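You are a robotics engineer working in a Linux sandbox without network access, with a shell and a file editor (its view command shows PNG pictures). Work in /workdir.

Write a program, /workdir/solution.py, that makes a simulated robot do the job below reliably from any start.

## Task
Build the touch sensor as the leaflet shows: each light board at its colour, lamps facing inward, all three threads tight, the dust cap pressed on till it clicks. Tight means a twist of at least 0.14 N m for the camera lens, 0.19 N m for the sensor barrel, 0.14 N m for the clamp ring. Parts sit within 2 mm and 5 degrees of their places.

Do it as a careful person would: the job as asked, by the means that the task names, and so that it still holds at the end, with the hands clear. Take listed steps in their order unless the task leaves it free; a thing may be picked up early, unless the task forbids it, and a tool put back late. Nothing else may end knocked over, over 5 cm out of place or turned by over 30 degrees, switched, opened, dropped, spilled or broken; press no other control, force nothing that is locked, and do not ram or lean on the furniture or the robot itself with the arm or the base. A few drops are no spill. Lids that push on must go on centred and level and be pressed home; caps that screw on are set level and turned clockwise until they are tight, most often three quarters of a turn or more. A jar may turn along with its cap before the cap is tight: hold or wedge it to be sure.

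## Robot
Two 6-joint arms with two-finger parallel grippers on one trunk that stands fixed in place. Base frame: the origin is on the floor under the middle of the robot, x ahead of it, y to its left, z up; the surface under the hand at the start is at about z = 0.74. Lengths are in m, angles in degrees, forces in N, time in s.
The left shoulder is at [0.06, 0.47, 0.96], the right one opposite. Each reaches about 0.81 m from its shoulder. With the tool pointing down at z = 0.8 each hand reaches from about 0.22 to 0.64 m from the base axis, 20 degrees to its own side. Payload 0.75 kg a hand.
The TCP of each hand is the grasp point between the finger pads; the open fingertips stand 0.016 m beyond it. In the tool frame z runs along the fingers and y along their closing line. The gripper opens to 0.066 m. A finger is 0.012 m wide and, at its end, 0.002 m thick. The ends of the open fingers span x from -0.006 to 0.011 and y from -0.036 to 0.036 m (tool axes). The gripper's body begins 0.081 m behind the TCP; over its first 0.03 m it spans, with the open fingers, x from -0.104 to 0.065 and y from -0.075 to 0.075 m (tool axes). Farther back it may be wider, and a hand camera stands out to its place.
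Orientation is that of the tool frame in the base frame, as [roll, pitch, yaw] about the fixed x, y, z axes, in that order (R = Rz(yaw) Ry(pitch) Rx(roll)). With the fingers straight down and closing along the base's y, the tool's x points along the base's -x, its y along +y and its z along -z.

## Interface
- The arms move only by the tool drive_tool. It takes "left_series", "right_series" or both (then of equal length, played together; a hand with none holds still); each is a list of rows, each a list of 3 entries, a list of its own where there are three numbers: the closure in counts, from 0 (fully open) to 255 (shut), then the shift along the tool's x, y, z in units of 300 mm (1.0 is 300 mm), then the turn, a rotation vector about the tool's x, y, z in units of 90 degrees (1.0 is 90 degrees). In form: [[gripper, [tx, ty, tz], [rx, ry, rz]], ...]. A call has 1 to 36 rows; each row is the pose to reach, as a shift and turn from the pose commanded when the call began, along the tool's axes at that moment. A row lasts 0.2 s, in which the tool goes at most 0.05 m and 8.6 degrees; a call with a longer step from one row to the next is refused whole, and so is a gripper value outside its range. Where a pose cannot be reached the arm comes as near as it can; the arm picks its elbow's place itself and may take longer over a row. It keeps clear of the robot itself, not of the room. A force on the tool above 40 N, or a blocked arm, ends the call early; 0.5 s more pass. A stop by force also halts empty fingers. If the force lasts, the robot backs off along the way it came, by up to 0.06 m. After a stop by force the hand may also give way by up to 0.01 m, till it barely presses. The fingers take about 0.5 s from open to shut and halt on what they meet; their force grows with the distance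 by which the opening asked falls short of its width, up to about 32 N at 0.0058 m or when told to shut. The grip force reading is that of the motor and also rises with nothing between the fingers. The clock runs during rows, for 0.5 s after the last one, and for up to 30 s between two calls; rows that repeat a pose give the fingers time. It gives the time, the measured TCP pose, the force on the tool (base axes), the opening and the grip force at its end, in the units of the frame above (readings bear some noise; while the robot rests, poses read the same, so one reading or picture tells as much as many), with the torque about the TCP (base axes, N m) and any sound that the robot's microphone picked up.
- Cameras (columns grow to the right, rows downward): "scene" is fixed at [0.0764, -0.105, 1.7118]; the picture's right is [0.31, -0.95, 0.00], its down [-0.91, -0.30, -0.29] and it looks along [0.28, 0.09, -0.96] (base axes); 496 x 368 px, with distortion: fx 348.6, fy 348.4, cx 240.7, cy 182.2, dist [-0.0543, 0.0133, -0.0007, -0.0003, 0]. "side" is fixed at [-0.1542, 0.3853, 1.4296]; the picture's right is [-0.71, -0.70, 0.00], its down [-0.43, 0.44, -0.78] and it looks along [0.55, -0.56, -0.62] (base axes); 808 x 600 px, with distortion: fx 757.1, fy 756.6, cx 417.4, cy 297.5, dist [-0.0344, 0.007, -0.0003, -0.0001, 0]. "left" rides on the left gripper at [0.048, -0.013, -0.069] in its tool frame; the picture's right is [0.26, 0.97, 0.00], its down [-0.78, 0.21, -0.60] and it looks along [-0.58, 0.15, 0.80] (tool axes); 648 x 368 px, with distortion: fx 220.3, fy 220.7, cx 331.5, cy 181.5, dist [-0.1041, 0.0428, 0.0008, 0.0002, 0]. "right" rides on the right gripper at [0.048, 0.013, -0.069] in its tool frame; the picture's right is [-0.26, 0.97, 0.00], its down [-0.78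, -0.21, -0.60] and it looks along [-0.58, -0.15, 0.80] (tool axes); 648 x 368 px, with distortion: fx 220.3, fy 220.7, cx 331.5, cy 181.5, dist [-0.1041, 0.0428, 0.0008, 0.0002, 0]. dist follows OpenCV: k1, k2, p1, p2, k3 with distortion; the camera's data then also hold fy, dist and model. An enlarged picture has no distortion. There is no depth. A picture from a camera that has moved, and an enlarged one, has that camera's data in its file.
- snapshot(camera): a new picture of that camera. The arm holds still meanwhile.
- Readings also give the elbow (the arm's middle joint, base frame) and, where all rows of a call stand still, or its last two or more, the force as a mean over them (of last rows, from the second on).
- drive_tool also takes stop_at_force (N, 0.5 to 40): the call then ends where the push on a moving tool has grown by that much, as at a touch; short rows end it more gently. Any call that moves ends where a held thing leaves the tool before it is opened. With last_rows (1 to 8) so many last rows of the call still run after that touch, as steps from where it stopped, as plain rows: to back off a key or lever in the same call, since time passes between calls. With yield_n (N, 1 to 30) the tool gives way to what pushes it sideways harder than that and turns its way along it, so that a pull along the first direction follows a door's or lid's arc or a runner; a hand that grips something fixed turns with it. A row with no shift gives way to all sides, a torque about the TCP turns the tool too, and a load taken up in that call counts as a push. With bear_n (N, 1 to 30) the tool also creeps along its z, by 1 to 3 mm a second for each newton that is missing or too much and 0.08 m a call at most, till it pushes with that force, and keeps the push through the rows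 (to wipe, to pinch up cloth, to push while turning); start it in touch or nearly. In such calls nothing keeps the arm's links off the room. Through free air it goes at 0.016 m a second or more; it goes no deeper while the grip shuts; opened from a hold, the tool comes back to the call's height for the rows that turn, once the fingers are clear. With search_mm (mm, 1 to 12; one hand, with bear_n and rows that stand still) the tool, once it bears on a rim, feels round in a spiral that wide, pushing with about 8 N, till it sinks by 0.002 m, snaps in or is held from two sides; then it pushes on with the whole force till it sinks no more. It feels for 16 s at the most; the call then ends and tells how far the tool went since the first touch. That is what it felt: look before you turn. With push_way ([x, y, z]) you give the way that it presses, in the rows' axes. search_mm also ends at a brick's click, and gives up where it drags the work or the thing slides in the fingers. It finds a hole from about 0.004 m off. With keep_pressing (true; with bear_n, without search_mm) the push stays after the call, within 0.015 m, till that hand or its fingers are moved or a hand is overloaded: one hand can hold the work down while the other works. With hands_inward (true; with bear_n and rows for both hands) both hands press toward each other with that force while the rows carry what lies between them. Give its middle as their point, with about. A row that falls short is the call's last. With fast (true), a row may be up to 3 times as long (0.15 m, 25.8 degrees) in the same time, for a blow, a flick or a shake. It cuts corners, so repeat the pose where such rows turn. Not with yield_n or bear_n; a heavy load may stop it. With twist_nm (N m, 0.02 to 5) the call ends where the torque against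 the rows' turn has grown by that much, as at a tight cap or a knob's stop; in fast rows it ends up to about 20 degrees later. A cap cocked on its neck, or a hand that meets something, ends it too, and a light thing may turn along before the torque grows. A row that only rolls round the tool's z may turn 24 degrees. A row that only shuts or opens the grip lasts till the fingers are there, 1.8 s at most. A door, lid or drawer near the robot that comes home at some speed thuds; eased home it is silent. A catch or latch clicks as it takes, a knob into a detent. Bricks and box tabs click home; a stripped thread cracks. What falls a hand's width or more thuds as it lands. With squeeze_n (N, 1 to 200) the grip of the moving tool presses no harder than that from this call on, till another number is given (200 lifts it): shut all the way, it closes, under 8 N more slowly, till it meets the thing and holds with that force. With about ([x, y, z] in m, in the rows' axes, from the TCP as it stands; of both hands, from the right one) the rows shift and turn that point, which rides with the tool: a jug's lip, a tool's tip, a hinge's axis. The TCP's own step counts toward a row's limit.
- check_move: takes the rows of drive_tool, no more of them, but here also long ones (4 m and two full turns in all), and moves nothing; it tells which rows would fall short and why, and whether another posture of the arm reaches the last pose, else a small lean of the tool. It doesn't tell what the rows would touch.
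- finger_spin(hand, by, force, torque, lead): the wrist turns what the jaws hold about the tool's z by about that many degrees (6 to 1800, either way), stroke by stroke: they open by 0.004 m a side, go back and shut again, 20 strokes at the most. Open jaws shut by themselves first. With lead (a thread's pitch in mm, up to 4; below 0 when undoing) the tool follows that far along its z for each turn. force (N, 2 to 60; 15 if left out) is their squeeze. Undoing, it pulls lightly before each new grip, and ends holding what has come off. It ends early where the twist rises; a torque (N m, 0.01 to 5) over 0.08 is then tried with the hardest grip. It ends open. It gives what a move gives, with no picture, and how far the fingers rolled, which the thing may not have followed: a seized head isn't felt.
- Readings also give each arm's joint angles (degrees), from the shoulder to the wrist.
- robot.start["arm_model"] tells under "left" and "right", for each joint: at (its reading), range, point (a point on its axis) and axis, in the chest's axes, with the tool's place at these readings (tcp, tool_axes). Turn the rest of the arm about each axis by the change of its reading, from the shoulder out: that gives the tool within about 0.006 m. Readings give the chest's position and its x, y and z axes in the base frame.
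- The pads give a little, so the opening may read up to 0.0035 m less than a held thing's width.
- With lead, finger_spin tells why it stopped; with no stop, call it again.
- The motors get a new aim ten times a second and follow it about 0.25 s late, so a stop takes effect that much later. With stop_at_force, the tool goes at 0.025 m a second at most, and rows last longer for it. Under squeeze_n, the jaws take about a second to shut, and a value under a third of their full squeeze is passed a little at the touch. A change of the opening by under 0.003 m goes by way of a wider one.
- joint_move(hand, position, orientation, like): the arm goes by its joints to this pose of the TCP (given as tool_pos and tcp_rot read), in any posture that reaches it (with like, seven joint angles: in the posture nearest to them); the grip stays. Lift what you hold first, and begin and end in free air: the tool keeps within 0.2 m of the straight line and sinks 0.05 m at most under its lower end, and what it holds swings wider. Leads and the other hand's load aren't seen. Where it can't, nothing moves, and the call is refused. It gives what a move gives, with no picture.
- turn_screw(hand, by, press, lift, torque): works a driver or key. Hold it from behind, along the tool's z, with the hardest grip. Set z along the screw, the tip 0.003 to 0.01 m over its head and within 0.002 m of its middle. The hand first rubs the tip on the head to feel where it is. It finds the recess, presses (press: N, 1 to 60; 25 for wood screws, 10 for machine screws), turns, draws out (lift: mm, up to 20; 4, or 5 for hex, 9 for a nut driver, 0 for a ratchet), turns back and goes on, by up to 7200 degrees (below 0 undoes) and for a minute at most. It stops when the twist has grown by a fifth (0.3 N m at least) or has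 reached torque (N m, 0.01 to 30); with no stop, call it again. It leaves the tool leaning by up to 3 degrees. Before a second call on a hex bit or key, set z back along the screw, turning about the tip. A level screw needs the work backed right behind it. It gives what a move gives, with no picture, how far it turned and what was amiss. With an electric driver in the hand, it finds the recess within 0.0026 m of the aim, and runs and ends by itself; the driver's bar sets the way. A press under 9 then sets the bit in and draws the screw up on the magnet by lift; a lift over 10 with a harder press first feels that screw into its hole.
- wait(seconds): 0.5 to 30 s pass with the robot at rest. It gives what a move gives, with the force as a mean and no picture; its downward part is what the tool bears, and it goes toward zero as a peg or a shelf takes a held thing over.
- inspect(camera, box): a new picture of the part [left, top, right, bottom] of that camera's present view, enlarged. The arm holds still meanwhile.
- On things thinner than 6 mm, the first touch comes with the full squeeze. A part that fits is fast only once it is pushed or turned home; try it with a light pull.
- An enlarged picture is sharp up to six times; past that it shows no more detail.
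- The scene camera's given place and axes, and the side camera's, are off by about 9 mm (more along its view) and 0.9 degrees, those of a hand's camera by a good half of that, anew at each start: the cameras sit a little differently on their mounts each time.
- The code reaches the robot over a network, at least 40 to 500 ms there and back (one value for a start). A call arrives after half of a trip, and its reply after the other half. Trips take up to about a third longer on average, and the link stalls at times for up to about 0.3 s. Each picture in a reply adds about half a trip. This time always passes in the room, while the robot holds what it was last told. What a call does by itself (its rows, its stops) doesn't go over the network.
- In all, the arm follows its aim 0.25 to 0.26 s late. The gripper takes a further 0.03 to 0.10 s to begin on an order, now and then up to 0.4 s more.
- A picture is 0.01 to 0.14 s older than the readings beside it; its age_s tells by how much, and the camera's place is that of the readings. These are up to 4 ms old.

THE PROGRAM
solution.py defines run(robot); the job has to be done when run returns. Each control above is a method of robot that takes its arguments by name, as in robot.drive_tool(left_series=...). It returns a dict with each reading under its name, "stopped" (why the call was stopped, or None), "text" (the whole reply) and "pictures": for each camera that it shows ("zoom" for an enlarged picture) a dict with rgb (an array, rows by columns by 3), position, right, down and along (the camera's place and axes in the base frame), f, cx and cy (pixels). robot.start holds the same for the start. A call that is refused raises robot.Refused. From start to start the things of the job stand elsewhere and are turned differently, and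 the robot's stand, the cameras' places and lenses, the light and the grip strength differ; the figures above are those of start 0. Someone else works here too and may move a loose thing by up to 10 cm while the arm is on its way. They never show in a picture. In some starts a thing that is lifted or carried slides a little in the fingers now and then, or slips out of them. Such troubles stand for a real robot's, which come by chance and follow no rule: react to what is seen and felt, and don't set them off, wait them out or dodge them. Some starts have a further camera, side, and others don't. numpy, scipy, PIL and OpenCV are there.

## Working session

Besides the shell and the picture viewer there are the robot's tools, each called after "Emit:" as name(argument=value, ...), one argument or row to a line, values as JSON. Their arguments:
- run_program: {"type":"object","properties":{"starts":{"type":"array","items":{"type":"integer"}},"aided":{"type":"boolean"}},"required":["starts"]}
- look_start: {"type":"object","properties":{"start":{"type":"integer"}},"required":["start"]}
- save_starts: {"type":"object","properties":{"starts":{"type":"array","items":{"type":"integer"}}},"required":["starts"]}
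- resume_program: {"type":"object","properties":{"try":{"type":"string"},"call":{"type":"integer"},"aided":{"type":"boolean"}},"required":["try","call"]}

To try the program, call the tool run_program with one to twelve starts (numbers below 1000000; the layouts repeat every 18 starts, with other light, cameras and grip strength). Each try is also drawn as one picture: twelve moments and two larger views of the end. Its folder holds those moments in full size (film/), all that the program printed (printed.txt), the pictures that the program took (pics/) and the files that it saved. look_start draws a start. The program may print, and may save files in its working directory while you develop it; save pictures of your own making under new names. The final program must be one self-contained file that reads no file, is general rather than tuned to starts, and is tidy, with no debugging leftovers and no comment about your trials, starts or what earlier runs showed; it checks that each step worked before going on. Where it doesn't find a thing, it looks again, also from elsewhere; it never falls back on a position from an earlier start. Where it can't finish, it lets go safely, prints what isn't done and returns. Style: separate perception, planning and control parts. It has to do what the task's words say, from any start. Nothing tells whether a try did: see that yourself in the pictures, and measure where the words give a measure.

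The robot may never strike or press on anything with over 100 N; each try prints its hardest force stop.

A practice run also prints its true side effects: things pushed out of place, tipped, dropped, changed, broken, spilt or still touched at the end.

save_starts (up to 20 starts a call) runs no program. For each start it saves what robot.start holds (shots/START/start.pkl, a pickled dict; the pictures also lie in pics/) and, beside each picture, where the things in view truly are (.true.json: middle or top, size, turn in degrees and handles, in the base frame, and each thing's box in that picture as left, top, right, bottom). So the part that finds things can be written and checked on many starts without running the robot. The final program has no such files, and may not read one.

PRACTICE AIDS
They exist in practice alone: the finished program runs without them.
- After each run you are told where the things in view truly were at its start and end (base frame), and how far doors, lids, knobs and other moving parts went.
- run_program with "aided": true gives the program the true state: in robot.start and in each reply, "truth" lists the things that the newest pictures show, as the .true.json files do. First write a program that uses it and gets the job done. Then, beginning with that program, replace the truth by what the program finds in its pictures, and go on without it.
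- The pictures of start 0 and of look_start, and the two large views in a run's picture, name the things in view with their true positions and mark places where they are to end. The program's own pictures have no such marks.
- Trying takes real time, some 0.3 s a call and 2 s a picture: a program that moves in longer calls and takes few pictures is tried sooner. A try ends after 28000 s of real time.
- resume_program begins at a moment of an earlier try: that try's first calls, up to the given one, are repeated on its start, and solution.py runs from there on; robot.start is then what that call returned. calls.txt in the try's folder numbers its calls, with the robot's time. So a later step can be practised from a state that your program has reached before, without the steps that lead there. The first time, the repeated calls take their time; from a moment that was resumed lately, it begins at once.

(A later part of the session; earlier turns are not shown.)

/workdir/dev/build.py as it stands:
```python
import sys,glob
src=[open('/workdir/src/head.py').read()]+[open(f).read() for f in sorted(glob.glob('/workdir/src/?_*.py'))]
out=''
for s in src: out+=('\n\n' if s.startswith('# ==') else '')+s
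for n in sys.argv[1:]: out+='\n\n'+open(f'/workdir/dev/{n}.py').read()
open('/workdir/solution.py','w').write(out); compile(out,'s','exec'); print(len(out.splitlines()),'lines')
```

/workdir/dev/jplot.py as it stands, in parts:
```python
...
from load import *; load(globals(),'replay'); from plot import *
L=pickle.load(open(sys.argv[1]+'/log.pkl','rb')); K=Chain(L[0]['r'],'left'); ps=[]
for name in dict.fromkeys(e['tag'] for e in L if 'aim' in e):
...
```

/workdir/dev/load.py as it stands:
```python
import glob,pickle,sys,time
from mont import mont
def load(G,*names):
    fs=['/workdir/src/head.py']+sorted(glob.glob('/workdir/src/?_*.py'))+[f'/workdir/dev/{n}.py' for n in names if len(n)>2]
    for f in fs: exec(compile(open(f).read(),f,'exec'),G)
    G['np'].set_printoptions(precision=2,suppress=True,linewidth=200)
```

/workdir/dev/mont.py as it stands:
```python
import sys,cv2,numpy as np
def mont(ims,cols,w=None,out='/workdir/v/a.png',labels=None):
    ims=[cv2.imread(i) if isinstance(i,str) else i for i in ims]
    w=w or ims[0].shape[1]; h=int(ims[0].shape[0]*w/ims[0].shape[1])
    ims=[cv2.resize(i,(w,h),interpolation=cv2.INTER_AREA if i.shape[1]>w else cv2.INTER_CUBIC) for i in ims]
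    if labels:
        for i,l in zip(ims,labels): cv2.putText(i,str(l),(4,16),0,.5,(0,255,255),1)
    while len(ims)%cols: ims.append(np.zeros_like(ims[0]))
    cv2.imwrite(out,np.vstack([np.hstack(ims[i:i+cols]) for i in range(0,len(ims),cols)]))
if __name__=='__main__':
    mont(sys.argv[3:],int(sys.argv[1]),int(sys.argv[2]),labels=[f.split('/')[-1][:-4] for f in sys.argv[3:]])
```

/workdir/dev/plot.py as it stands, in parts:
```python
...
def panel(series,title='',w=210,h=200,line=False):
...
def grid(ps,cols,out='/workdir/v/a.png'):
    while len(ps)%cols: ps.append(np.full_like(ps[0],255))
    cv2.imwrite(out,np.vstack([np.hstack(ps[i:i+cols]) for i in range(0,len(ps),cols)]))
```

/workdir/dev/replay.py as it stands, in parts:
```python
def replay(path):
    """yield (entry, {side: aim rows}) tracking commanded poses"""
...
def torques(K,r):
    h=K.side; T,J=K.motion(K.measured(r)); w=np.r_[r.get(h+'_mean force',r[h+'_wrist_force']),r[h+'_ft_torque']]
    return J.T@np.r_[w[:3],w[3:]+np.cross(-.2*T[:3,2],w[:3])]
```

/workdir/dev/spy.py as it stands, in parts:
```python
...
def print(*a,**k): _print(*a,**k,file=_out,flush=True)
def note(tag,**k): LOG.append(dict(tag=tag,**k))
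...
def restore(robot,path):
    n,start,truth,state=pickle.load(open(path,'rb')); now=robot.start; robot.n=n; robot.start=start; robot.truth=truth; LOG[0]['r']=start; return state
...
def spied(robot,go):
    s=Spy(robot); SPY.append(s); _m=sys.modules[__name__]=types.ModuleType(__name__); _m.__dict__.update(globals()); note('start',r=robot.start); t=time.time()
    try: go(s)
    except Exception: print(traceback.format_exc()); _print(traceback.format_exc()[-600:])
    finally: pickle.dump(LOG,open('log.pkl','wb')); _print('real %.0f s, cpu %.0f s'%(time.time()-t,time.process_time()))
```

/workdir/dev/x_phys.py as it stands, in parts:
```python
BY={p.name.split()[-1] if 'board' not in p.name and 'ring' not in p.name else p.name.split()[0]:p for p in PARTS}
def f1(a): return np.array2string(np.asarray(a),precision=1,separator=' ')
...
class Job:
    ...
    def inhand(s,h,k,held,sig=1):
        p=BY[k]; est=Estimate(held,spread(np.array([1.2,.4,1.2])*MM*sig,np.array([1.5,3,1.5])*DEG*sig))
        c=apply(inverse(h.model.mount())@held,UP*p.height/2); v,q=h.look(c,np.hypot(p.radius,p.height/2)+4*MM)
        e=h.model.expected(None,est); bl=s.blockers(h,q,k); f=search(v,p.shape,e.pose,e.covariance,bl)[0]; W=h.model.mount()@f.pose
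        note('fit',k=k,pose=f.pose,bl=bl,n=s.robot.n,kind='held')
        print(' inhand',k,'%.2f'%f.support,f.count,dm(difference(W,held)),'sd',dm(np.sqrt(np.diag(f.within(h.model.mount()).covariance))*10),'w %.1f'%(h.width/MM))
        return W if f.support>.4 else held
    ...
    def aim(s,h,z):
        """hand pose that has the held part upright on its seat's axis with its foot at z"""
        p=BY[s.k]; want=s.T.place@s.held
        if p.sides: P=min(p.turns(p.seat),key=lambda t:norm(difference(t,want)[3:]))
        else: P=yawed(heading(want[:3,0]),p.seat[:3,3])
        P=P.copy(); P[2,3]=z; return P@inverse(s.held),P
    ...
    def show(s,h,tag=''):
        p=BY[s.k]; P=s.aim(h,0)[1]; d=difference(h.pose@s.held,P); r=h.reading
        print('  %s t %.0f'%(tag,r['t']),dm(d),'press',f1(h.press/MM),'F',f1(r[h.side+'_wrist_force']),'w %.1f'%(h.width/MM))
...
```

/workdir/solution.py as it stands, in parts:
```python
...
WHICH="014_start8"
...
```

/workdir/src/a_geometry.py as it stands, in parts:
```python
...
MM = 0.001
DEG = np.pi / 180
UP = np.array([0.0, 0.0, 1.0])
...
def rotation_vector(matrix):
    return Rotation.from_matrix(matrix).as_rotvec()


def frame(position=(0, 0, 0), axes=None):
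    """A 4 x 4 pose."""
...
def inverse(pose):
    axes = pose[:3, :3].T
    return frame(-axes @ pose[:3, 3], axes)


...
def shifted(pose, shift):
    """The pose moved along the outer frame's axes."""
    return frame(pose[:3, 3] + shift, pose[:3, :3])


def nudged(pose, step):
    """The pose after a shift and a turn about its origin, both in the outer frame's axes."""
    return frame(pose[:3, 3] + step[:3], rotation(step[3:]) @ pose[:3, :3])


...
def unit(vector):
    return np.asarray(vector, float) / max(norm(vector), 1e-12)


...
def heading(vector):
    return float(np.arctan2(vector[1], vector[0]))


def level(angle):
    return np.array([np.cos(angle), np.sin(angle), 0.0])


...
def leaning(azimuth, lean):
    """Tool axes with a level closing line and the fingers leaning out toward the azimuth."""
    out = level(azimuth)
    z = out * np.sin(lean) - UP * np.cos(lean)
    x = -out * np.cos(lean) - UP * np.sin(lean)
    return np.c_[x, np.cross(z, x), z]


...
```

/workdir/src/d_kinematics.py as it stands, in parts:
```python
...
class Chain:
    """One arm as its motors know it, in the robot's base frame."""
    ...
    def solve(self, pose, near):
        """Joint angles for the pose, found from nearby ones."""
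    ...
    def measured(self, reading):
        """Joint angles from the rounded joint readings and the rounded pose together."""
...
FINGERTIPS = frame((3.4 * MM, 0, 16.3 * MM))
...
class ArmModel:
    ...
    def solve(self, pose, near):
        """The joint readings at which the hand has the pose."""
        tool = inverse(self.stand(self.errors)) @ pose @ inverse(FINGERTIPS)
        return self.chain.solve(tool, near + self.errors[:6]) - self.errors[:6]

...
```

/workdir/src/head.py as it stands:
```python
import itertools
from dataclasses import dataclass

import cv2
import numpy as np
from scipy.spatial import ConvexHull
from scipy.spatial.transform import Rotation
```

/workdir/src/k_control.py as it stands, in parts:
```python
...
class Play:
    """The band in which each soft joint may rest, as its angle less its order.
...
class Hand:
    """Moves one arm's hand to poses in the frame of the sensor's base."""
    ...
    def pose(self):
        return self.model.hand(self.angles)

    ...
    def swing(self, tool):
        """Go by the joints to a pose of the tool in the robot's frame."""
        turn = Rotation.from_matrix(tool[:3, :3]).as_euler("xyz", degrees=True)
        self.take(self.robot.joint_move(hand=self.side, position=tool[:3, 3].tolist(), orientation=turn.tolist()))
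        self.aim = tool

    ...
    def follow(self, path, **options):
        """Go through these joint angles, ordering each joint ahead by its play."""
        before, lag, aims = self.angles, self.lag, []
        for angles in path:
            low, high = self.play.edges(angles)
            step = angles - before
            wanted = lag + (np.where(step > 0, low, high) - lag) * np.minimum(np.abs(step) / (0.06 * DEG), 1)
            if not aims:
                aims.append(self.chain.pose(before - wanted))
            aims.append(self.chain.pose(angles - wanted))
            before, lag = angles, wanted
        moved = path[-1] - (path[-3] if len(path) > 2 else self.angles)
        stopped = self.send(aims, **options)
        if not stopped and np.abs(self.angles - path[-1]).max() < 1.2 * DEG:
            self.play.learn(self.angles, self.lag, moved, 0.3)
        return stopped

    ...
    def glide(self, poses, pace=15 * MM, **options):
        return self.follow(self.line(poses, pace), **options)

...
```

Emit:
resume_program(
  try="014_start8",
  call=63,
  aided=true,
)

```text
start 8: the program ran to its end; ended at 191 s after 41 calls; force stops 0; side effects: ts camera is still touched; ts camera does not stay where it was left; picture: runs/019_start8/film.png
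truly, at the start (base frame, m): camera module middle [0.35, -0.057, 0.751], turned 165.0 degrees; diffuser ring middle [0.586, -0.026, 0.746], turned 165.0 degrees; red light board middle [0.392, 0.102, 0.76], turned -90.0 degrees; green light board middle [0.392, 0.198, 0.76], turned -90.0 degrees; blue light board middle [0.392, 0.15, 0.76], turned -90.0 degrees; clear window middle [0.383, 0.044, 0.746], turned -87.0 degrees; gel dome middle [0.369, -0.238, 0.749], turned 180.0 degrees; camera lens middle [0.474, -0.229, 0.746], turned -177.0 degrees; sensor barrel middle [0.406, -0.152, 0.761], turned -76.0 degrees; clamp ring middle [0.55, 0.099, 0.749], turned -60.0 degrees; dust cap middle [0.521, -0.161, 0.749], turned 170.0 degrees; tennis ball middle [0.573, 0.255, 0.777], turned -90.0 degrees; orange plug middle [0.494, 0.358, 0.746], turned -90.0 degrees; orange lead middle [0.396, 0.4, 0.743]; orange plug middle [0.494, 0.442, 0.746], turned -90.0 degrees
truly, at the end (base frame, m): camera module middle [0.498, -0.001, 0.783], turned 180.0 degrees; diffuser ring middle [0.586, -0.026, 0.746], turned 165.0 degrees; red light board middle [0.392, 0.102, 0.76], turned -90.0 degrees; green light board middle [0.392, 0.198, 0.76], turned -90.0 degrees; blue light board middle [0.392, 0.15, 0.76], turned -90.0 degrees; clear window middle [0.383, 0.044, 0.746], turned -87.0 degrees; gel dome middle [0.369, -0.238, 0.749], turned 180.0 degrees; camera lens middle [0.474, -0.229, 0.746], turned -177.0 degrees; sensor barrel middle [0.406, -0.152, 0.761], turned -76.0 degrees; clamp ring middle [0.55, 0.099, 0.749], turned -60.0 degrees; dust cap middle [0.521, -0.161, 0.749], turned 170.0 degrees; sensor leaflet middle [0.766, 0.021, 0.873], turned -90.0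 degrees; tennis ball middle [0.573, 0.255, 0.777], turned -90.0 degrees; orange plug middle [0.494, 0.358, 0.746], turned -90.0 degrees; orange lead middle [0.396, 0.4, 0.743]; white cloth tray middle [0.558, -0.425, 0.757], turned -90.0 degrees
real 61 s, cpu 0 s
```

```bash
cd /workdir; cat runs/019_start8/out.txt
```

```text
   funnel 14.1 [0.56 1.37] [ 0.3  0.1 -0.2]
   funnel 6.1 [-0.84 -0.4 ] [ 0.2  0.2 -0.3]
   funnel 3. [-1.1  -0.05] [ 0.3  0.3 -0.4]
END 0.2 [-0.65 -0.35] [-0.19 -0.03 -1.  ] [ 40.3  58.5  47.4  25.   57.2 -56.6]
   funnel 15.8 [-0.08  0.46] [-0.  -0.1  0. ]
   funnel 6.4 [-0.9  1. ] [ 0.   0.  -0.1]
   funnel -0.7 [-0.59  1.06] [ 0.3  0.4 -0.1]
END -0.5 [ 0.75 -0.42] [-0.19 -0.03 -1.  ] 
   funnel 14.3 [-0.81  0.37] [ 0.3  0.2 -0.1]
   funnel 9.9 [ 0.33 -0.39] [ 0.2  0.  -0.2]
   funnel 1.8 [ 0.52 -0.01] [ 0.1  0.1 -0.3]
END -0. [ 0.16 -0.46] [-0.19 -0.03 -1.  ] 
   funnel 14.6 [0.97 0.68] [ 0.1  0.1 -0.3]
   funnel 7.8 [-0.41  0.38] [ 0.1  0.3 -0.1]
   funnel 5.2 [-0.66 -0.08] [ 0.1  0.3 -0.2]
END -1. [-0.76 -0.75] [-0.19 -0.03 -1.  ] 
   funnel 16. [0.95 0.88] [0.2 0.2 0.1]
   funnel 9.4 [ 0.46 -0.33] [0.1 0.1 0.2]
   funnel 2.4 [-1.38 -0.24] [ 0.1  0.2 -0.1]
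END -1.1 [-0.86  0.34] [ 0.   0.2 -1. ] 
   funnel 12.4 [-0.85 -0.76] [0.4 0.4 0. ]
   funnel 9.7 [0.01 0.29] [0.3 0.3 0. ]
   funnel 3.9 [ 1.19 -0.3 ] [ 0.2  0.2 -0. ]
END -3.1 [-0.23  0.53] [ 0.   0.2 -1. ] 
   funnel 15.8 [0.17 0.18] [-0.  -0.1 -0.1]
   funnel 8.2 [-0.54  0.11] [ 0.   0.  -0.2]
   funnel 3.7 [-0.34  0.01] [-0.   0.1 -0.2]
END -0.5 [0.25 0.02] [ 0.   0.2 -1. ] 
   funnel 14.4 [-0.36 -0.14] [0.3 0.5 0.3]
   funnel 9. [0.42 0.23] [0.2 0.4 0.2]
   funnel 2.8 [-0.49  0.38] [0.2 0.4 0.1]
END 0.5 [-0.36  0.15] [ 0.   0.2 -1. ] 
```

```bash
cd /workdir; cat > dev/lags.py <<'E'
import sys; sys.path.insert(0,'/workdir/dev')
from load import *; load(globals(),'replay')
s0,E=replay(sys.argv[1]+'/log.pkl'); a,b=int(sys.argv[2]),int(sys.argv[3]); KS=np.array([3,2.4,3,.75,1.6,.75])
Ks={h:Chain(s0,h) for h in('left','right')}; prev=None
for e in E:
    if e['tag']!='call' or not a<=e['n']<=b: continue
    h=next((h for h in Ks if h+'_series' in e['args'] or e['args'].get('hand')==h),None)
    if h is None: continue
    K=Ks[h]; q=K.measured(e['r']); o=K.solve(e['aim'][h],q); t=torques(K,e['r'])
    if prev is not None: print(e['n'],len(e['rows'].get(h,[])),'%.1f'%(e['r']['t']-prev[2]),'do',(o-prev[1])[:5]/DEG,'lag',(q-o)[:5]/DEG,'c',((q-o)/DEG-t/KS)[:5],'tq',t[:5].round(1))
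    prev=q,o,e['r']['t']
E
python3 dev/lags.py runs/019_start8 64 94
```

```text
65 9 2.5 do [-0.8  -1.41  1.55  2.7  -2.09] lag [-0.23  0.24  0.41 -0.1   0.09] c [-0.12  1.3   0.98 -0.01 -0.19] tq [-0.3 -2.5 -1.7 -0.1  0.5]
66 3 1.3 do [ 0.1   0.25  0.88  0.25 -1.07] lag [-0.25  0.62 -0.28 -0.25  0.47] c [-0.25  1.62  0.18 -0.13  0.18] tq [ 0.  -2.4 -1.4 -0.1  0.5]
67 3 1.4 do [ 0.23  0.4   0.42  0.14 -0.84] lag [-0.17  0.59  0.17 -0.12  0.07] c [-0.12  1.49  0.7   0.01 -0.21] tq [-0.2 -2.2 -1.6 -0.1  0.4]
68 2 1.1 do [-0.04  0.25  0.11  0.11 -0.31] lag [-0.1   0.53  0.26 -0.18  0.17] c [-0.07  1.59  0.39 -0.08 -0.  ] tq [-0.1 -2.5 -0.4 -0.1  0.3]
69 4 1.5 do [-0.03  0.38 -0.17  0.07 -0.18] lag [-0.07  0.43  0.45 -0.06  0.06] c [ 0.03  1.05  0.91  0.1  -0.22] tq [-0.3 -1.5 -1.4 -0.1  0.5]
70 10 2.6 do [-0.27 -1.26 -1.41 -0.58  2.45] lag [-0.26  0.11  1.16 -0.06 -0.35] c [-0.21  0.74  1.67  0.04 -0.65] tq [-0.1 -1.5 -1.5 -0.1  0.5]
71 3 1.4 do [ 0.1   0.25  0.89  0.25 -1.07] lag [-0.16  0.09  0.64 -0.13 -0.27] c [-0.07  0.97  1.15  0.02 -0.56] tq [-0.3 -2.1 -1.5 -0.1  0.5]
72 4 1.5 do [ 0.14  0.43  0.68  0.25 -1.07] lag [-0.19 -0.08  1.29  0.01 -0.56] c [-0.17  0.82  1.87  0.17 -0.85] tq [-0.  -2.2 -1.7 -0.1  0.5]
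73 2 1.0 do [ 0.07  0.57 -0.45  0.01 -0.13] lag [-0.17  0.18  1.42 -0.01 -0.53] c [-0.04  1.11  0.92 -0.15 -0.27] tq [-0.4 -2.2  1.5  0.1 -0.4]
74 2 1.1 do [ 0.03  0.33 -0.8  -0.13  0.41] lag [-0.17  0.45  0.98 -0.07 -0.37] c [-0.01  1.49  0.54 -0.18 -0.06] tq [-0.5 -2.5  1.3  0.1 -0.5]
75 10 2.7 do [-0.32 -1.52 -0.71 -0.39  2.08] lag [-0.11  0.41  0.78 -0.08 -0.22] c [-0.12  1.69  0.83  0.07  0.06] tq [ 0.  -3.1 -0.2 -0.1 -0.4]
76 3 1.3 do [ 0.1   0.24  0.91  0.25 -1.08] lag [-0.12  0.44  0.44 -0.23  0.09] c [-0.08  0.99  0.93 -0.19 -0.19] tq [-0.1 -1.3 -1.4 -0.   0.4]
77 3 1.3 do [ 0.07  0.52  0.23  0.17 -0.7 ] lag [-0.13  0.35  0.29 -0.31  0.16] c [ 0.02  1.54  0.8  -0.2  -0.13] tq [-0.4 -2.8 -1.5 -0.1  0.5]
78 3 1.3 do [ 0.09  0.14  1.08  0.3  -1.14] lag [-0.17  0.55  0.15 -0.26  0.13] c [-0.2   1.38  0.67 -0.16 -0.18] tq [ 0.1 -2.  -1.6 -0.1  0.5]
79 2 1.1 do [ 0.06 -0.04  0.42  0.09 -0.37] lag [-0.15  0.64 -0.02 -0.28  0.15] c [ 0.02  1.38  0.48 -0.15 -0.15] tq [-0.5 -1.8 -1.5 -0.1  0.5]
80 10 2.7 do [-0.33 -0.85 -2.74 -0.82  3.37] lag [-0.29  0.34  0.46  0.02 -0.17] c [-0.19  1.36  0.97  0.15 -0.43] tq [-0.3 -2.5 -1.5 -0.1  0.4]
81 3 1.4 do [ 0.1   0.23  0.92  0.25 -1.08] lag [-0.3   0.69  0.07 -0.08  0.21] c [-0.19  1.43  0.07 -0.01  0.22] tq [-0.3 -1.8 -0.  -0.1 -0. ]
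82 3 1.3 do [ 0.21  0.17  0.97  0.23 -1.12] lag [-0.32  0.64  0.18 -0.05  0.25] c [-0.2   1.13  0.64  0.11 -0.04] tq [-0.4 -1.2 -1.4 -0.1  0.5]
83 2 1.2 do [ 0.07  0.38  0.19  0.13 -0.55] lag [-0.32  0.41  0.21 -0.09  0.43] c [-0.2   1.38  0.47  0.05  0.14] tq [-0.4 -2.3 -0.8 -0.1  0.5]
84 6 1.9 do [ 0.03  0.38  0.28  0.18 -0.61] lag [-0.22  0.48  0.28 -0.06  0.3 ] c [-0.06  1.53  0.58  0.11  0.05] tq [-0.5 -2.5 -0.9 -0.1  0.4]
85 10 2.7 do [-0.04 -1.13 -2.41 -1.03  3.18] lag [ 0.04  0.69  0.15 -0.13  0.17] c [-0.08  1.57  0.18  0.03  0.02] tq [ 0.4 -2.1 -0.1 -0.1  0.2]
86 3 1.3 do [-0.11  0.22  0.93  0.32 -1.01] lag [ 0.02  0.58 -0.04 -0.22  0.34] c [-0.11  1.4   0.48 -0.04  0.04] tq [ 0.4 -2.  -1.6 -0.1  0.5]
87 4 1.5 do [ 0.01  0.26  1.06  0.34 -1.2 ] lag [ 0.03  0.52 -0.15 -0.28  0.32] c [-0.06  1.37  0.33 -0.15  0.02] tq [ 0.3 -2.1 -1.4 -0.1  0.5]
88 3 1.3 do [-0.09  0.11  1.04  0.35 -1.01] lag [ 0.1   0.43  0.12 -0.24  0.26] c [-0.05  1.45  0.67 -0.14 -0.01] tq [ 0.4 -2.4 -1.7 -0.1  0.4]
89 3 1.2 do [-0.14  0.38 -0.28  0.07 -0.03] lag [ 0.1   0.37  0.44 -0.2   0.15] c [-0.2   1.16  0.71 -0.09 -0.15] tq [ 0.9 -1.9 -0.8 -0.1  0.5]
90 10 2.7 do [ 0.33 -0.97 -2.64 -1.06  3.17] lag [ 0.26  0.97 -0.88 -0.36  0.6 ] c [ 0.1   1.68 -0.58 -0.21  0.39] tq [ 0.5 -1.7 -0.9 -0.1  0.3]
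91 3 1.3 do [-0.11  0.23  0.92  0.32 -1.  ] lag [ 0.2   0.93 -0.18 -0.26  0.32] c [-0.02  1.59  0.33 -0.11  0.03] tq [ 0.6 -1.6 -1.5 -0.1  0.5]
92 2 1.1 do [-0.18  0.21  0.44  0.22 -0.52] lag [ 0.19  0.71 -0.05 -0.27  0.31] c [ 0.04  1.38  0.42 -0.15  0.01] tq [ 0.4 -1.6 -1.4 -0.1  0.5]
93 3 1.3 do [-0.08  0.33  0.65  0.29 -0.86] lag [ 0.14  0.83 -0.42 -0.29  0.37] c [-0.16  1.75  0.12 -0.19  0.07] tq [ 0.9 -2.2 -1.6 -0.1  0.5]
94 5 1.6 do [-0.   -0.16  1.08  0.26 -0.83] lag [ 0.02  1.06 -0.29 -0.15  0.31] c [-0.15  1.83  0.27 -0.    0.03] tq [ 0.5 -1.8 -1.7 -0.1  0.4]
```

```bash
cd /workdir; cat > dev/x_2.py <<'E'
def run(robot): spied(robot,go)
def go(robot):
    H=[Hand(robot,s) for s in('left','right')]; rng=np.random.default_rng(int(robot.start['left_tool_pos'][0]*1e4))
    for h,s in zip(H,(1,-1)):
        K=h.chain; R=leaning(-10*DEG*s,20*DEG); h.M=frame(K.shoulder+.555*level(-20*DEG*s)+[0,0,.10]+.2*R[:,2],R); h.swing(h.M)
    def step(kind,size,shares):
        a={}
        for h in H:
            d=unit(rng.normal(size=3)+(h.M[:3,3]-h.aim[:3,3])/.006)*size*MM; loc=h.aim[:3,:3].T@d
            a[h.side+'_series']=[[0,(loc*k/.3).tolist(),[0,0,0]] for k in shares]; h.aim=shifted(h.aim,d*shares[-1])
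        r=robot.drive_tool(**a); note('s',kind=kind,size=size,r={k:v for k,v in r.items() if k!='pictures'},aim={h.side:h.aim for h in H})
    for size in(0,.1,.3,.6,1,2,4,10):
        for i in range(10): step('one',size,[1])
    for i in range(10): step('ten',4,np.arange(1,11)/10)
    for i in range(8): step('twenty',4,np.arange(1,21)/20)
    for i in range(10): step('hold',4,[1,1,1,1])
    for i in range(10): step('tail',4,[.97,1])
    for i in range(10): step('back',4,[1,0])
    for i in range(8): step('then',4,[1]); step('then1',.1,[1]); step('then0',0,[1])
E
python3 dev/build.py spy x_2
```

```text
1115 lines
```

Emit:
run_program(
  starts=[0,8],
  aided=true,
)

```text
start 0: the program ran to its end; ended at 195 s after 154 calls; force stops 0; side effects: none; picture: runs/020_start0/film.png
truly, at the start (base frame, m): camera module middle [0.388, 0.206, 0.751], turned 84.0 degrees; diffuser ring middle [0.431, -0.028, 0.746], turned 125.0 degrees; red light board middle [0.392, 0.052, 0.76], turned -90.0 degrees; green light board middle [0.392, 0.148, 0.76], turned -90.0 degrees; blue light board middle [0.392, 0.1, 0.76], turned -90.0 degrees; clear window middle [0.569, -0.029, 0.746], turned 2.0 degrees; gel dome middle [0.313, -0.251, 0.749], turned 27.0 degrees; camera lens middle [0.381, -0.262, 0.746], turned -161.0 degrees; sensor barrel middle [0.461, 0.134, 0.761], turned 140.0 degrees; clamp ring middle [0.415, -0.098, 0.749], turned -83.0 degrees; dust cap middle [0.462, -0.182, 0.749], turned 97.0 degrees; tennis ball middle [0.573, 0.205, 0.777], turned -90.0 degrees; orange lead middle [0.396, 0.35, 0.743]; orange plug middle [0.494, 0.308, 0.746], turned -90.0 degrees; sensor leaflet middle [0.76, -0.06, 0.873], turned -81.0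 degrees; white cloth tray middle [0.558, -0.475, 0.757], turned -90.0 degrees
truly, at the end (base frame, m): camera module middle [0.388, 0.206, 0.751], turned 84.0 degrees; diffuser ring middle [0.431, -0.028, 0.746], turned 125.0 degrees; red light board middle [0.392, 0.052, 0.76], turned -90.0 degrees; green light board middle [0.392, 0.148, 0.76], turned -90.0 degrees; blue light board middle [0.392, 0.1, 0.76], turned -90.0 degrees; clear window middle [0.569, -0.029, 0.746], turned 2.0 degrees; gel dome middle [0.313, -0.251, 0.749], turned 27.0 degrees; camera lens middle [0.381, -0.262, 0.746], turned -161.0 degrees; sensor barrel middle [0.461, 0.134, 0.761], turned 140.0 degrees; clamp ring middle [0.415, -0.098, 0.749], turned -83.0 degrees; dust cap middle [0.462, -0.182, 0.749], turned 97.0 degrees; tennis ball middle [0.573, 0.205, 0.777], turned -90.0 degrees; orange plug middle [0.494, 0.308, 0.746], turned -90.0 degrees; orange plug middle [0.494, 0.392, 0.746], turned -90.0 degrees; white cloth tray middle [0.558, -0.475, 0.757], turned -90.0 degrees; sensor leaflet middle [0.76, -0.06, 0.873], turned -81.0 degrees
real 168 s, cpu 1 s

start 8: the program ran to its end; ended at 199 s after 154 calls; force stops 0; side effects: none; picture: runs/020_start8/film.png
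truly, at the start (base frame, m): camera module middle [0.35, -0.057, 0.751], turned 165.0 degrees; diffuser ring middle [0.586, -0.026, 0.746], turned 165.0 degrees; red light board middle [0.392, 0.102, 0.76], turned -90.0 degrees; green light board middle [0.392, 0.198, 0.76], turned -90.0 degrees; blue light board middle [0.392, 0.15, 0.76], turned -90.0 degrees; clear window middle [0.383, 0.044, 0.746], turned -87.0 degrees; gel dome middle [0.369, -0.238, 0.749], turned 180.0 degrees; camera lens middle [0.474, -0.229, 0.746], turned -177.0 degrees; sensor barrel middle [0.406, -0.152, 0.761], turned -76.0 degrees; clamp ring middle [0.55, 0.099, 0.749], turned -60.0 degrees; dust cap middle [0.521, -0.161, 0.749], turned 170.0 degrees; tennis ball middle [0.573, 0.255, 0.777], turned -90.0 degrees; orange plug middle [0.494, 0.358, 0.746], turned -90.0 degrees; orange lead middle [0.396, 0.4, 0.743]; orange plug middle [0.494, 0.442, 0.746], turned -90.0 degrees
truly, at the end (base frame, m): camera module middle [0.35, -0.057, 0.751], turned 165.0 degrees; diffuser ring middle [0.586, -0.026, 0.746], turned 165.0 degrees; red light board middle [0.392, 0.102, 0.76], turned -90.0 degrees; green light board middle [0.392, 0.198, 0.76], turned -90.0 degrees; blue light board middle [0.392, 0.15, 0.76], turned -90.0 degrees; clear window middle [0.383, 0.044, 0.746], turned -87.0 degrees; gel dome middle [0.369, -0.238, 0.749], turned 180.0 degrees; camera lens middle [0.474, -0.229, 0.746], turned -177.0 degrees; sensor barrel middle [0.406, -0.152, 0.761], turned -76.0 degrees; clamp ring middle [0.55, 0.099, 0.749], turned -60.0 degrees; dust cap middle [0.521, -0.161, 0.749], turned 170.0 degrees; tennis ball middle [0.573, 0.255, 0.777], turned -90.0 degrees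; orange plug middle [0.494, 0.358, 0.746], turned -90.0 degrees; white cloth tray middle [0.558, -0.425, 0.757], turned -90.0 degrees; orange plug middle [0.494, 0.442, 0.746], turned -90.0 degrees; sensor leaflet middle [0.766, 0.021, 0.873], turned -90.0 degrees
real 175 s, cpu 1 s
```

```bash
cd /workdir; cat > dev/noise.py <<'E'
import sys; sys.path.insert(0,'/workdir/dev')
from load import *; load(globals(),'replay'); from plot import *
KS=np.array([3,2.4,3,.75,1.6,.75]); ps=[]; D={}
for run in sys.argv[1:]:
    L=pickle.load(open(run+'/log.pkl','rb')); E=[e for e in L if e['tag']=='s']
    for h in('left','right'):
        K=Chain(L[0]['r'],h); C=[]
        for e in E:
            q=K.measured(e['r']); o=K.solve(e['aim'][h],q); C.append((q-o)/DEG-torques(K,e['r'])/KS)
        C=np.array(C); n=np.arange(len(C)); ps+=[panel([np.c_[n,C[:,2]],np.c_[n,-2*C[:,4]],np.c_[n,C[:,3]*2]],h,w=1250,h=200,line=True)]
        for i in range(1,len(C)): D.setdefault((E[i]['kind'],E[i]['size']),[]).append(np.r_[C[i]-np.median(C,0),C[i]-C[i-1]])
for k,v in D.items(): v=np.sqrt((np.array(v)**2).mean(0)); print(k,v[:6],v[6:])
grid(ps,1)
E
python3 dev/noise.py runs/020_start0 runs/020_start8
```

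```text
('one', 0) [0.06 0.11 0.13 0.04 0.14 0.09] [0.06 0.07 0.06 0.04 0.04 0.05]
('one', 0.1) [0.1  0.15 0.18 0.04 0.18 0.07] [0.12 0.14 0.1  0.05 0.06 0.05]
('one', 0.3) [0.12 0.19 0.23 0.03 0.2  0.06] [0.16 0.21 0.25 0.04 0.12 0.05]
('one', 0.6) [0.1  0.22 0.3  0.04 0.21 0.1 ] [0.13 0.25 0.28 0.04 0.14 0.06]
('one', 1) [0.1  0.2  0.28 0.04 0.23 0.14] [0.15 0.24 0.3  0.05 0.16 0.07]
('one', 2) [0.09 0.17 0.25 0.05 0.19 0.17] [0.12 0.23 0.25 0.06 0.16 0.13]
('one', 4) [0.09 0.19 0.27 0.04 0.12 0.15] [0.12 0.23 0.26 0.05 0.13 0.18]
('one', 10) [0.12 0.23 0.41 0.05 0.24 0.23] [0.15 0.23 0.33 0.08 0.17 0.32]
('ten', 4) [0.11 0.13 0.22 0.04 0.09 0.17] [0.17 0.18 0.35 0.06 0.18 0.2 ]
('twenty', 4) [0.12 0.16 0.2  0.04 0.12 0.16] [0.17 0.22 0.26 0.05 0.14 0.19]
('hold', 4) [0.07 0.1  0.19 0.04 0.12 0.17] [0.09 0.13 0.23 0.04 0.13 0.2 ]
('tail', 4) [0.11 0.17 0.26 0.04 0.13 0.17] [0.14 0.19 0.23 0.05 0.13 0.21]
('back', 4) [0.1  0.2  0.33 0.04 0.17 0.07] [0.14 0.22 0.42 0.04 0.2  0.09]
('then', 4) [0.11 0.2  0.27 0.04 0.12 0.18] [0.13 0.17 0.23 0.06 0.12 0.17]
('then1', 0.1) [0.13 0.17 0.23 0.04 0.11 0.16] [0.12 0.13 0.19 0.04 0.08 0.05]
('then0', 0) [0.06 0.16 0.23 0.04 0.11 0.16] [0.11 0.11 0.05 0.03 0.03 0.04]
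```

View /workdir/v/a.png

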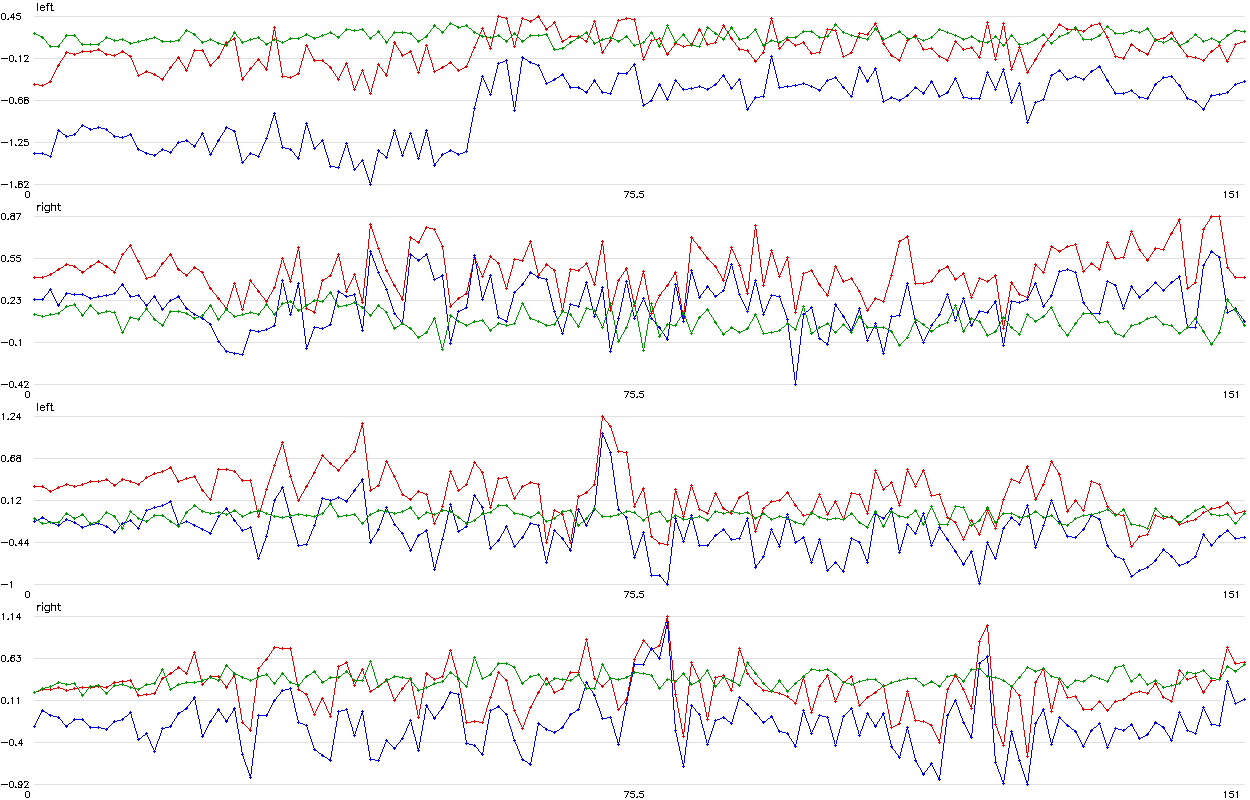

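```bash
cd /workdir; cat > dev/noise2.py <<'E'
import sys; sys.path.insert(0,'/workdir/dev')
from load import *; load(globals(),'replay'); from plot import *
KS=np.array([3,2.4,3,.75,1.6,.75]); ps=[]; D={}
for run in sys.argv[1:]:
    L=pickle.load(open(run+'/log.pkl','rb')); E=[e for e in L if e['tag']=='s']
    for h in('left','right'):
        K=Chain(L[0]['r'],h); Q=np.array([K.measured(e['r']) for e in E]); O=np.array([K.solve(e['aim'][h],q) for e,q in zip(E,Q)]); T=np.array([torques(K,e['r']) for e in E])
        lag=(Q-O)/DEG; C=lag-T/KS; dO=np.diff(O,axis=0)/DEG; dC=np.diff(C,axis=0)
        g=[slice(0,20),slice(20,50),slice(50,80),slice(80,None)]
        ps+=[panel([np.c_[lag[s,j],T[s,j]] for s in g],f'{h} tq v lag j{j}',w=250,h=230) for j in(0,1,2)]
        ps+=[panel([np.c_[dO[s,2],dC[s,2]] for s in (slice(9,19),slice(19,29),slice(29,49))],'dC2 v dO2',w=250,h=230)]
        ps+=[panel([np.c_[O[s,2]/DEG,C[s,2]] for s in g],'C2 v O2',w=250,h=230)]
grid(ps,5)
E
python3 dev/noise2.py runs/020_start0 runs/020_start8; python3 - <<'E'
import pickle
L=pickle.load(open('/workdir/runs/020_start0/log.pkl','rb')); E=[e for e in L if e['tag']=='s']
print(E[35]['r']['text'][:1200])
E
```

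```text
t: 34.8
left_tool_pos: [0.6452, 0.2694, 0.8591]
left_tcp_rot: [179.8, 18.3, 170.2]
left_wrist_force: [-2.6, 1.2, 0.9]
left_ft_torque: [-0.01, 0.03, 0.01]
left_grip_width: 0.066
left_gripper_force: 0.0
left_joint angles: [20.0, 48.6, 0.0, 53.9, -3.9, 59.6, 11.6]
left_elbow: [0.308, 0.38, 1.1141]
right_tool_pos: [0.6452, -0.2689, 0.8588]
right_tcp_rot: [-179.9, 18.7, -170.1]
right_wrist_force: [-18.3, -6.3, -1.9]
right_ft_torque: [0.12, -0.25, 0.02]
right_grip_width: 0.066
right_gripper_force: 0.0
right_joint angles: [20.1, 48.2, 0.0, 54.8, -3.9, 58.7, 11.6]
right_elbow: [0.3071, -0.3802, 1.1149]
left joints allow a turn about the tool's z of: [180.0, -160.0]
right joints allow a turn about the tool's z of: [160.0, -180.0]
chest position: [-0.0, 0.0, 0.96]
chest axes: [[1.0, 0.0, 0.0], [0.0, 1.0, 0.0], [0.0, 0.0, 1.0]]
```

View /workdir/v/a.png

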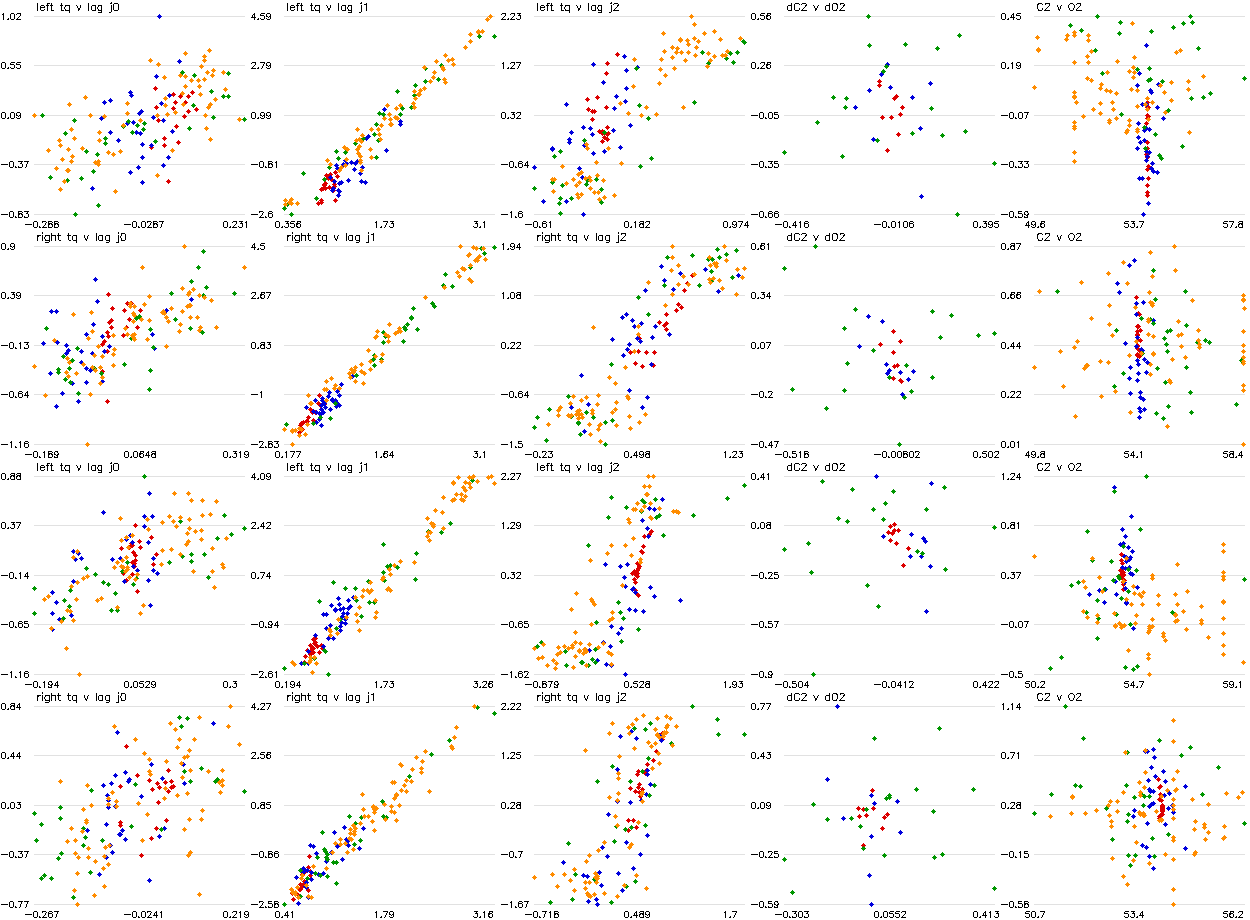

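```bash
cd /workdir; cat > dev/x_2.py <<'E'
def run(robot): spied(robot,go)
def go(robot):
    H=[Hand(robot,s) for s in('left','right')]; rng=np.random.default_rng(int(robot.start['left_tool_pos'][0]*1e4))
    for h,s in zip(H,(1,-1)):
        K=h.chain; R=leaning(-20*DEG*s,20*DEG); h.M=frame(K.shoulder+.555*level(-20*DEG*s)+[0,0,.10]+.2*R[:,2],R); h.swing(h.M); h.O=K.solve(h.M,h.angles); h.O0=h.O.copy()
    def step(kind,size,j,shares=(1,1,1,1)):
        a={}
        for h in H:
            d=np.array(j,float)*size*DEG; d*=np.sign(rng.normal()-d@(h.O-h.O0)/(d@d)*.5); S=[inverse(h.aim)@h.chain.pose(h.O+d*k) for k in shares]
            a[h.side+'_series']=[[0,(s[:3,3]/.3).round(7).tolist(),(rotation_vector(s[:3,:3])/90/DEG).round(7).tolist()] for s in S]; h.O=h.O+d; h.aim=h.chain.pose(h.O)
        r=robot.drive_tool(**a); note('s',kind=kind,size=size,r={k:v for k,v in r.items() if k!='pictures'},aim={h.side:h.aim for h in H})
    I=np.eye(6)
    for j in(1,4):
        for size in(.03,.1,.3,1):
            for i in range(10): step('j%d'%j,size,I[j])
    for i in range(10): step('j0',.3,I[0])
    for i in range(10): step('j4 slow',1,I[4],np.r_[np.arange(1,9)/8,1,1,1])
    for i in range(10): step('j1-j4',.5,I[1]-I[4])
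    for i in range(10): step('j5',3,I[5])
E
python3 dev/build.py spy x_2
cat > dev/noise.py <<'E'
import sys; sys.path.insert(0,'/workdir/dev')
from load import *; load(globals(),'replay'); from plot import *
KS=np.array([3,2.4,3,.75,1.6,.75]); ps=[]; D={}
for run in sys.argv[1:]:
    L=pickle.load(open(run+'/log.pkl','rb')); E=[e for e in L if e['tag']=='s']
    for h in('left','right'):
        K=Chain(L[0]['r'],h); C=[]; O=[]
        for e in E:
            q=K.measured(e['r']); o=K.solve(e['aim'][h],q); C.append((q-o)/DEG-torques(K,e['r'])/KS); O.append(o/DEG)
        C=np.array(C); O=np.array(O); n=np.arange(len(C)); P=C[:,[1,2,4]].sum(1); OP=O[:,[1,2,4]].sum(1)
        ps+=[panel([np.c_[n,C[:,2]],np.c_[n,P-np.median(P)],np.c_[n,C[:,3]*2],np.c_[n,-(OP-OP[0])/3]],h,w=1250,h=200,line=True)]; C=np.c_[C,P]
        for i in range(1,len(C)): D.setdefault((E[i]['kind'],E[i]['size']),[]).append(np.r_[C[i]-np.median(C,0),C[i]-C[i-1]])
for k,v in D.items(): v=np.sqrt((np.array(v)**2).mean(0)); print(k,v[:7],v[7:])
grid(ps,1)
E
```

```text
1115 lines
```

Emit:
run_program(
  starts=[8],
  aided=true,
)

```text
start 8: the program ran to its end; ended at 196 s after 122 calls; force stops 0; side effects: none; picture: runs/021_start8/film.png
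truly, at the start (base frame, m): camera module middle [0.35, -0.057, 0.751], turned 165.0 degrees; diffuser ring middle [0.586, -0.026, 0.746], turned 165.0 degrees; red light board middle [0.392, 0.102, 0.76], turned -90.0 degrees; green light board middle [0.392, 0.198, 0.76], turned -90.0 degrees; blue light board middle [0.392, 0.15, 0.76], turned -90.0 degrees; clear window middle [0.383, 0.044, 0.746], turned -87.0 degrees; gel dome middle [0.369, -0.238, 0.749], turned 180.0 degrees; camera lens middle [0.474, -0.229, 0.746], turned -177.0 degrees; sensor barrel middle [0.406, -0.152, 0.761], turned -76.0 degrees; clamp ring middle [0.55, 0.099, 0.749], turned -60.0 degrees; dust cap middle [0.521, -0.161, 0.749], turned 170.0 degrees; tennis ball middle [0.573, 0.255, 0.777], turned -90.0 degrees; orange plug middle [0.494, 0.358, 0.746], turned -90.0 degrees; orange lead middle [0.396, 0.4, 0.743]; orange plug middle [0.494, 0.442, 0.746], turned -90.0 degrees
truly, at the end (base frame, m): camera module middle [0.35, -0.057, 0.751], turned 165.0 degrees; diffuser ring middle [0.586, -0.026, 0.746], turned 165.0 degrees; red light board middle [0.392, 0.102, 0.76], turned -90.0 degrees; green light board middle [0.392, 0.198, 0.76], turned -90.0 degrees; blue light board middle [0.392, 0.15, 0.76], turned -90.0 degrees; clear window middle [0.383, 0.044, 0.746], turned -87.0 degrees; gel dome middle [0.369, -0.238, 0.749], turned 180.0 degrees; camera lens middle [0.474, -0.229, 0.746], turned -177.0 degrees; sensor barrel middle [0.406, -0.152, 0.761], turned -76.0 degrees; clamp ring middle [0.55, 0.099, 0.749], turned -60.0 degrees; dust cap middle [0.521, -0.161, 0.749], turned 170.0 degrees; tennis ball middle [0.573, 0.255, 0.777], turned -90.0 degrees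; orange plug middle [0.494, 0.358, 0.746], turned -90.0 degrees; white cloth tray middle [0.558, -0.425, 0.757], turned -90.0 degrees; orange plug middle [0.494, 0.442, 0.746], turned -90.0 degrees; sensor leaflet middle [0.766, 0.021, 0.873], turned -90.0 degrees
real 193 s, cpu 1 s
```

```bash
cd /workdir; python3 dev/noise.py runs/021_start8
```

```text
('j1', 0.03) [0.06 0.16 0.24 0.06 0.24 0.04 0.14] [0.04 0.14 0.25 0.04 0.15 0.04 0.07]
('j1', 0.1) [0.06 0.15 0.3  0.05 0.26 0.05 0.18] [0.06 0.21 0.39 0.04 0.31 0.03 0.22]
('j1', 0.3) [0.05 0.2  0.42 0.11 0.37 0.09 0.18] [0.08 0.27 0.6  0.15 0.56 0.05 0.29]
('j1', 1) [0.05 0.29 0.62 0.14 0.46 0.04 0.3 ] [0.08 0.29 0.62 0.17 0.51 0.05 0.34]
('j4', 0.03) [0.04 0.15 0.35 0.15 0.23 0.04 0.09] [0.04 0.16 0.38 0.08 0.3  0.04 0.12]
('j4', 0.1) [0.07 0.18 0.33 0.15 0.24 0.04 0.16] [0.08 0.16 0.25 0.08 0.21 0.05 0.17]
('j4', 0.3) [0.06 0.21 0.4  0.18 0.39 0.06 0.22] [0.07 0.26 0.52 0.12 0.53 0.05 0.35]
('j4', 1) [0.06 0.22 0.55 0.17 0.39 0.06 0.2 ] [0.07 0.2  0.41 0.11 0.32 0.05 0.23]
('j0', 0.3) [0.09 0.21 0.41 0.2  0.35 0.16 0.18] [0.1  0.21 0.47 0.14 0.35 0.1  0.22]
('j4 slow', 1) [0.06 0.22 0.47 0.15 0.32 0.19 0.17] [0.06 0.26 0.65 0.12 0.45 0.09 0.23]
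('j1-j4', 0.5) [0.05 0.13 0.31 0.11 0.33 0.16 0.24] [0.06 0.13 0.28 0.06 0.14 0.05 0.15]
('j5', 3) [0.09 0.14 0.29 0.23 0.21 0.27 0.33] [0.08 0.14 0.2  0.28 0.27 0.39 0.3 ]
```

View /workdir/v/a.png

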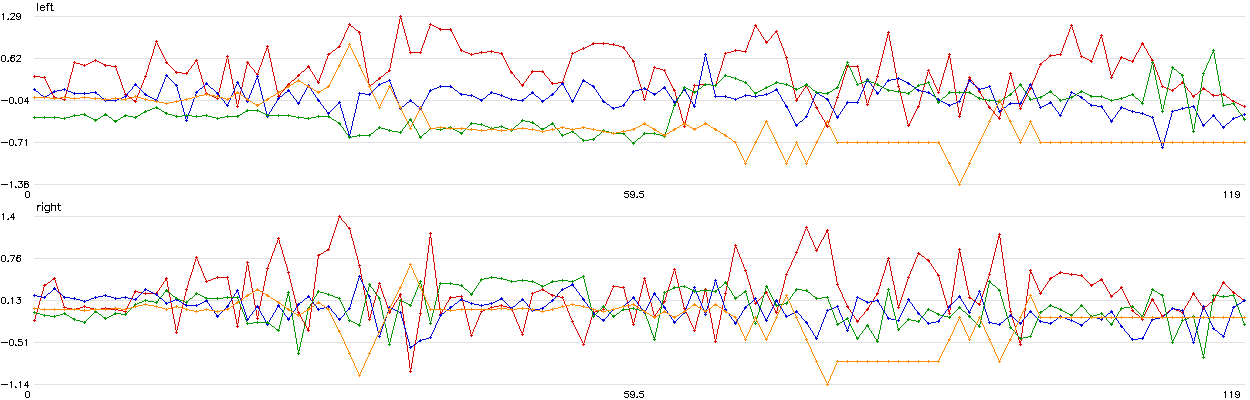

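```bash
cd /workdir; sed -i 's/self.play.learn(self.angles, self.lag, moved, 0.3)/self.play.learn(self.angles, self.lag, moved, 0.12)/' src/k_control.py
cat > dev/x_1.py <<'E'
def go(robot):
    J=restore(robot,f'/workdir/runs/{WHICH}/keep_mod.pkl'); h=J.H[J.active]; p=BY[J.k]; h.play=Play(h.chain); rng=np.random.default_rng(1)
    h.swing(inverse(h.model.robot_pose)@J.aim(h,p.mouth+20*MM)[0]@inverse(FINGERTIPS))
    inward=-level(heading(-h.model.shoulder)); u=max((level(a*DEG) for a in(45,135,225,315)),key=lambda v:v@inward); print(inward,u)
    for i in range(14):
        tilt=3*DEG if i%2==0 else 0; e=np.r_[rng.normal(size=2)*.5*MM,0]
        P=J.aim(h,p.mouth)[1]; at=lambda s,z,t: nudged(P,np.r_[e+u*s*MM+UP*z*MM,np.cross(UP,u)*t])@inverse(J.held)
        print('TRY',i,'tilt',tilt>0,f1(e/MM))
        h.glide([at(-4,18,tilt),at(-3,8,tilt)],pace=.006)
        if i%4==0: J.held=J.inhand(h,J.k,J.held,.6)
        if tilt:
            h.glide([at(-2.5,-1,tilt)],pace=.002); J.show(h,'land')
            h.glide([at(4,-2,tilt)],pace=.001); J.show(h,'push')
        else:
            h.glide([at(0,3,0)],pace=.002); J.show(h,'over')
        h.glide([at(0,-4,0)],pace=.001); J.show(h,'down')
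        h.glide([shifted(h.pose,UP*.015)],pace=.004)
E
cat > dev/b.sh <<'E'
#!/bin/bash
# b.sh WHICH modules...
cd /workdir; echo "WHICH='$1'" > dev/x_w.py; shift; python3 dev/build.py spy x_w x_cal x_phys "$@"
E
chmod +x dev/b.sh; dev/b.sh 014_start8 x_1
```

```text
1250 lines
```

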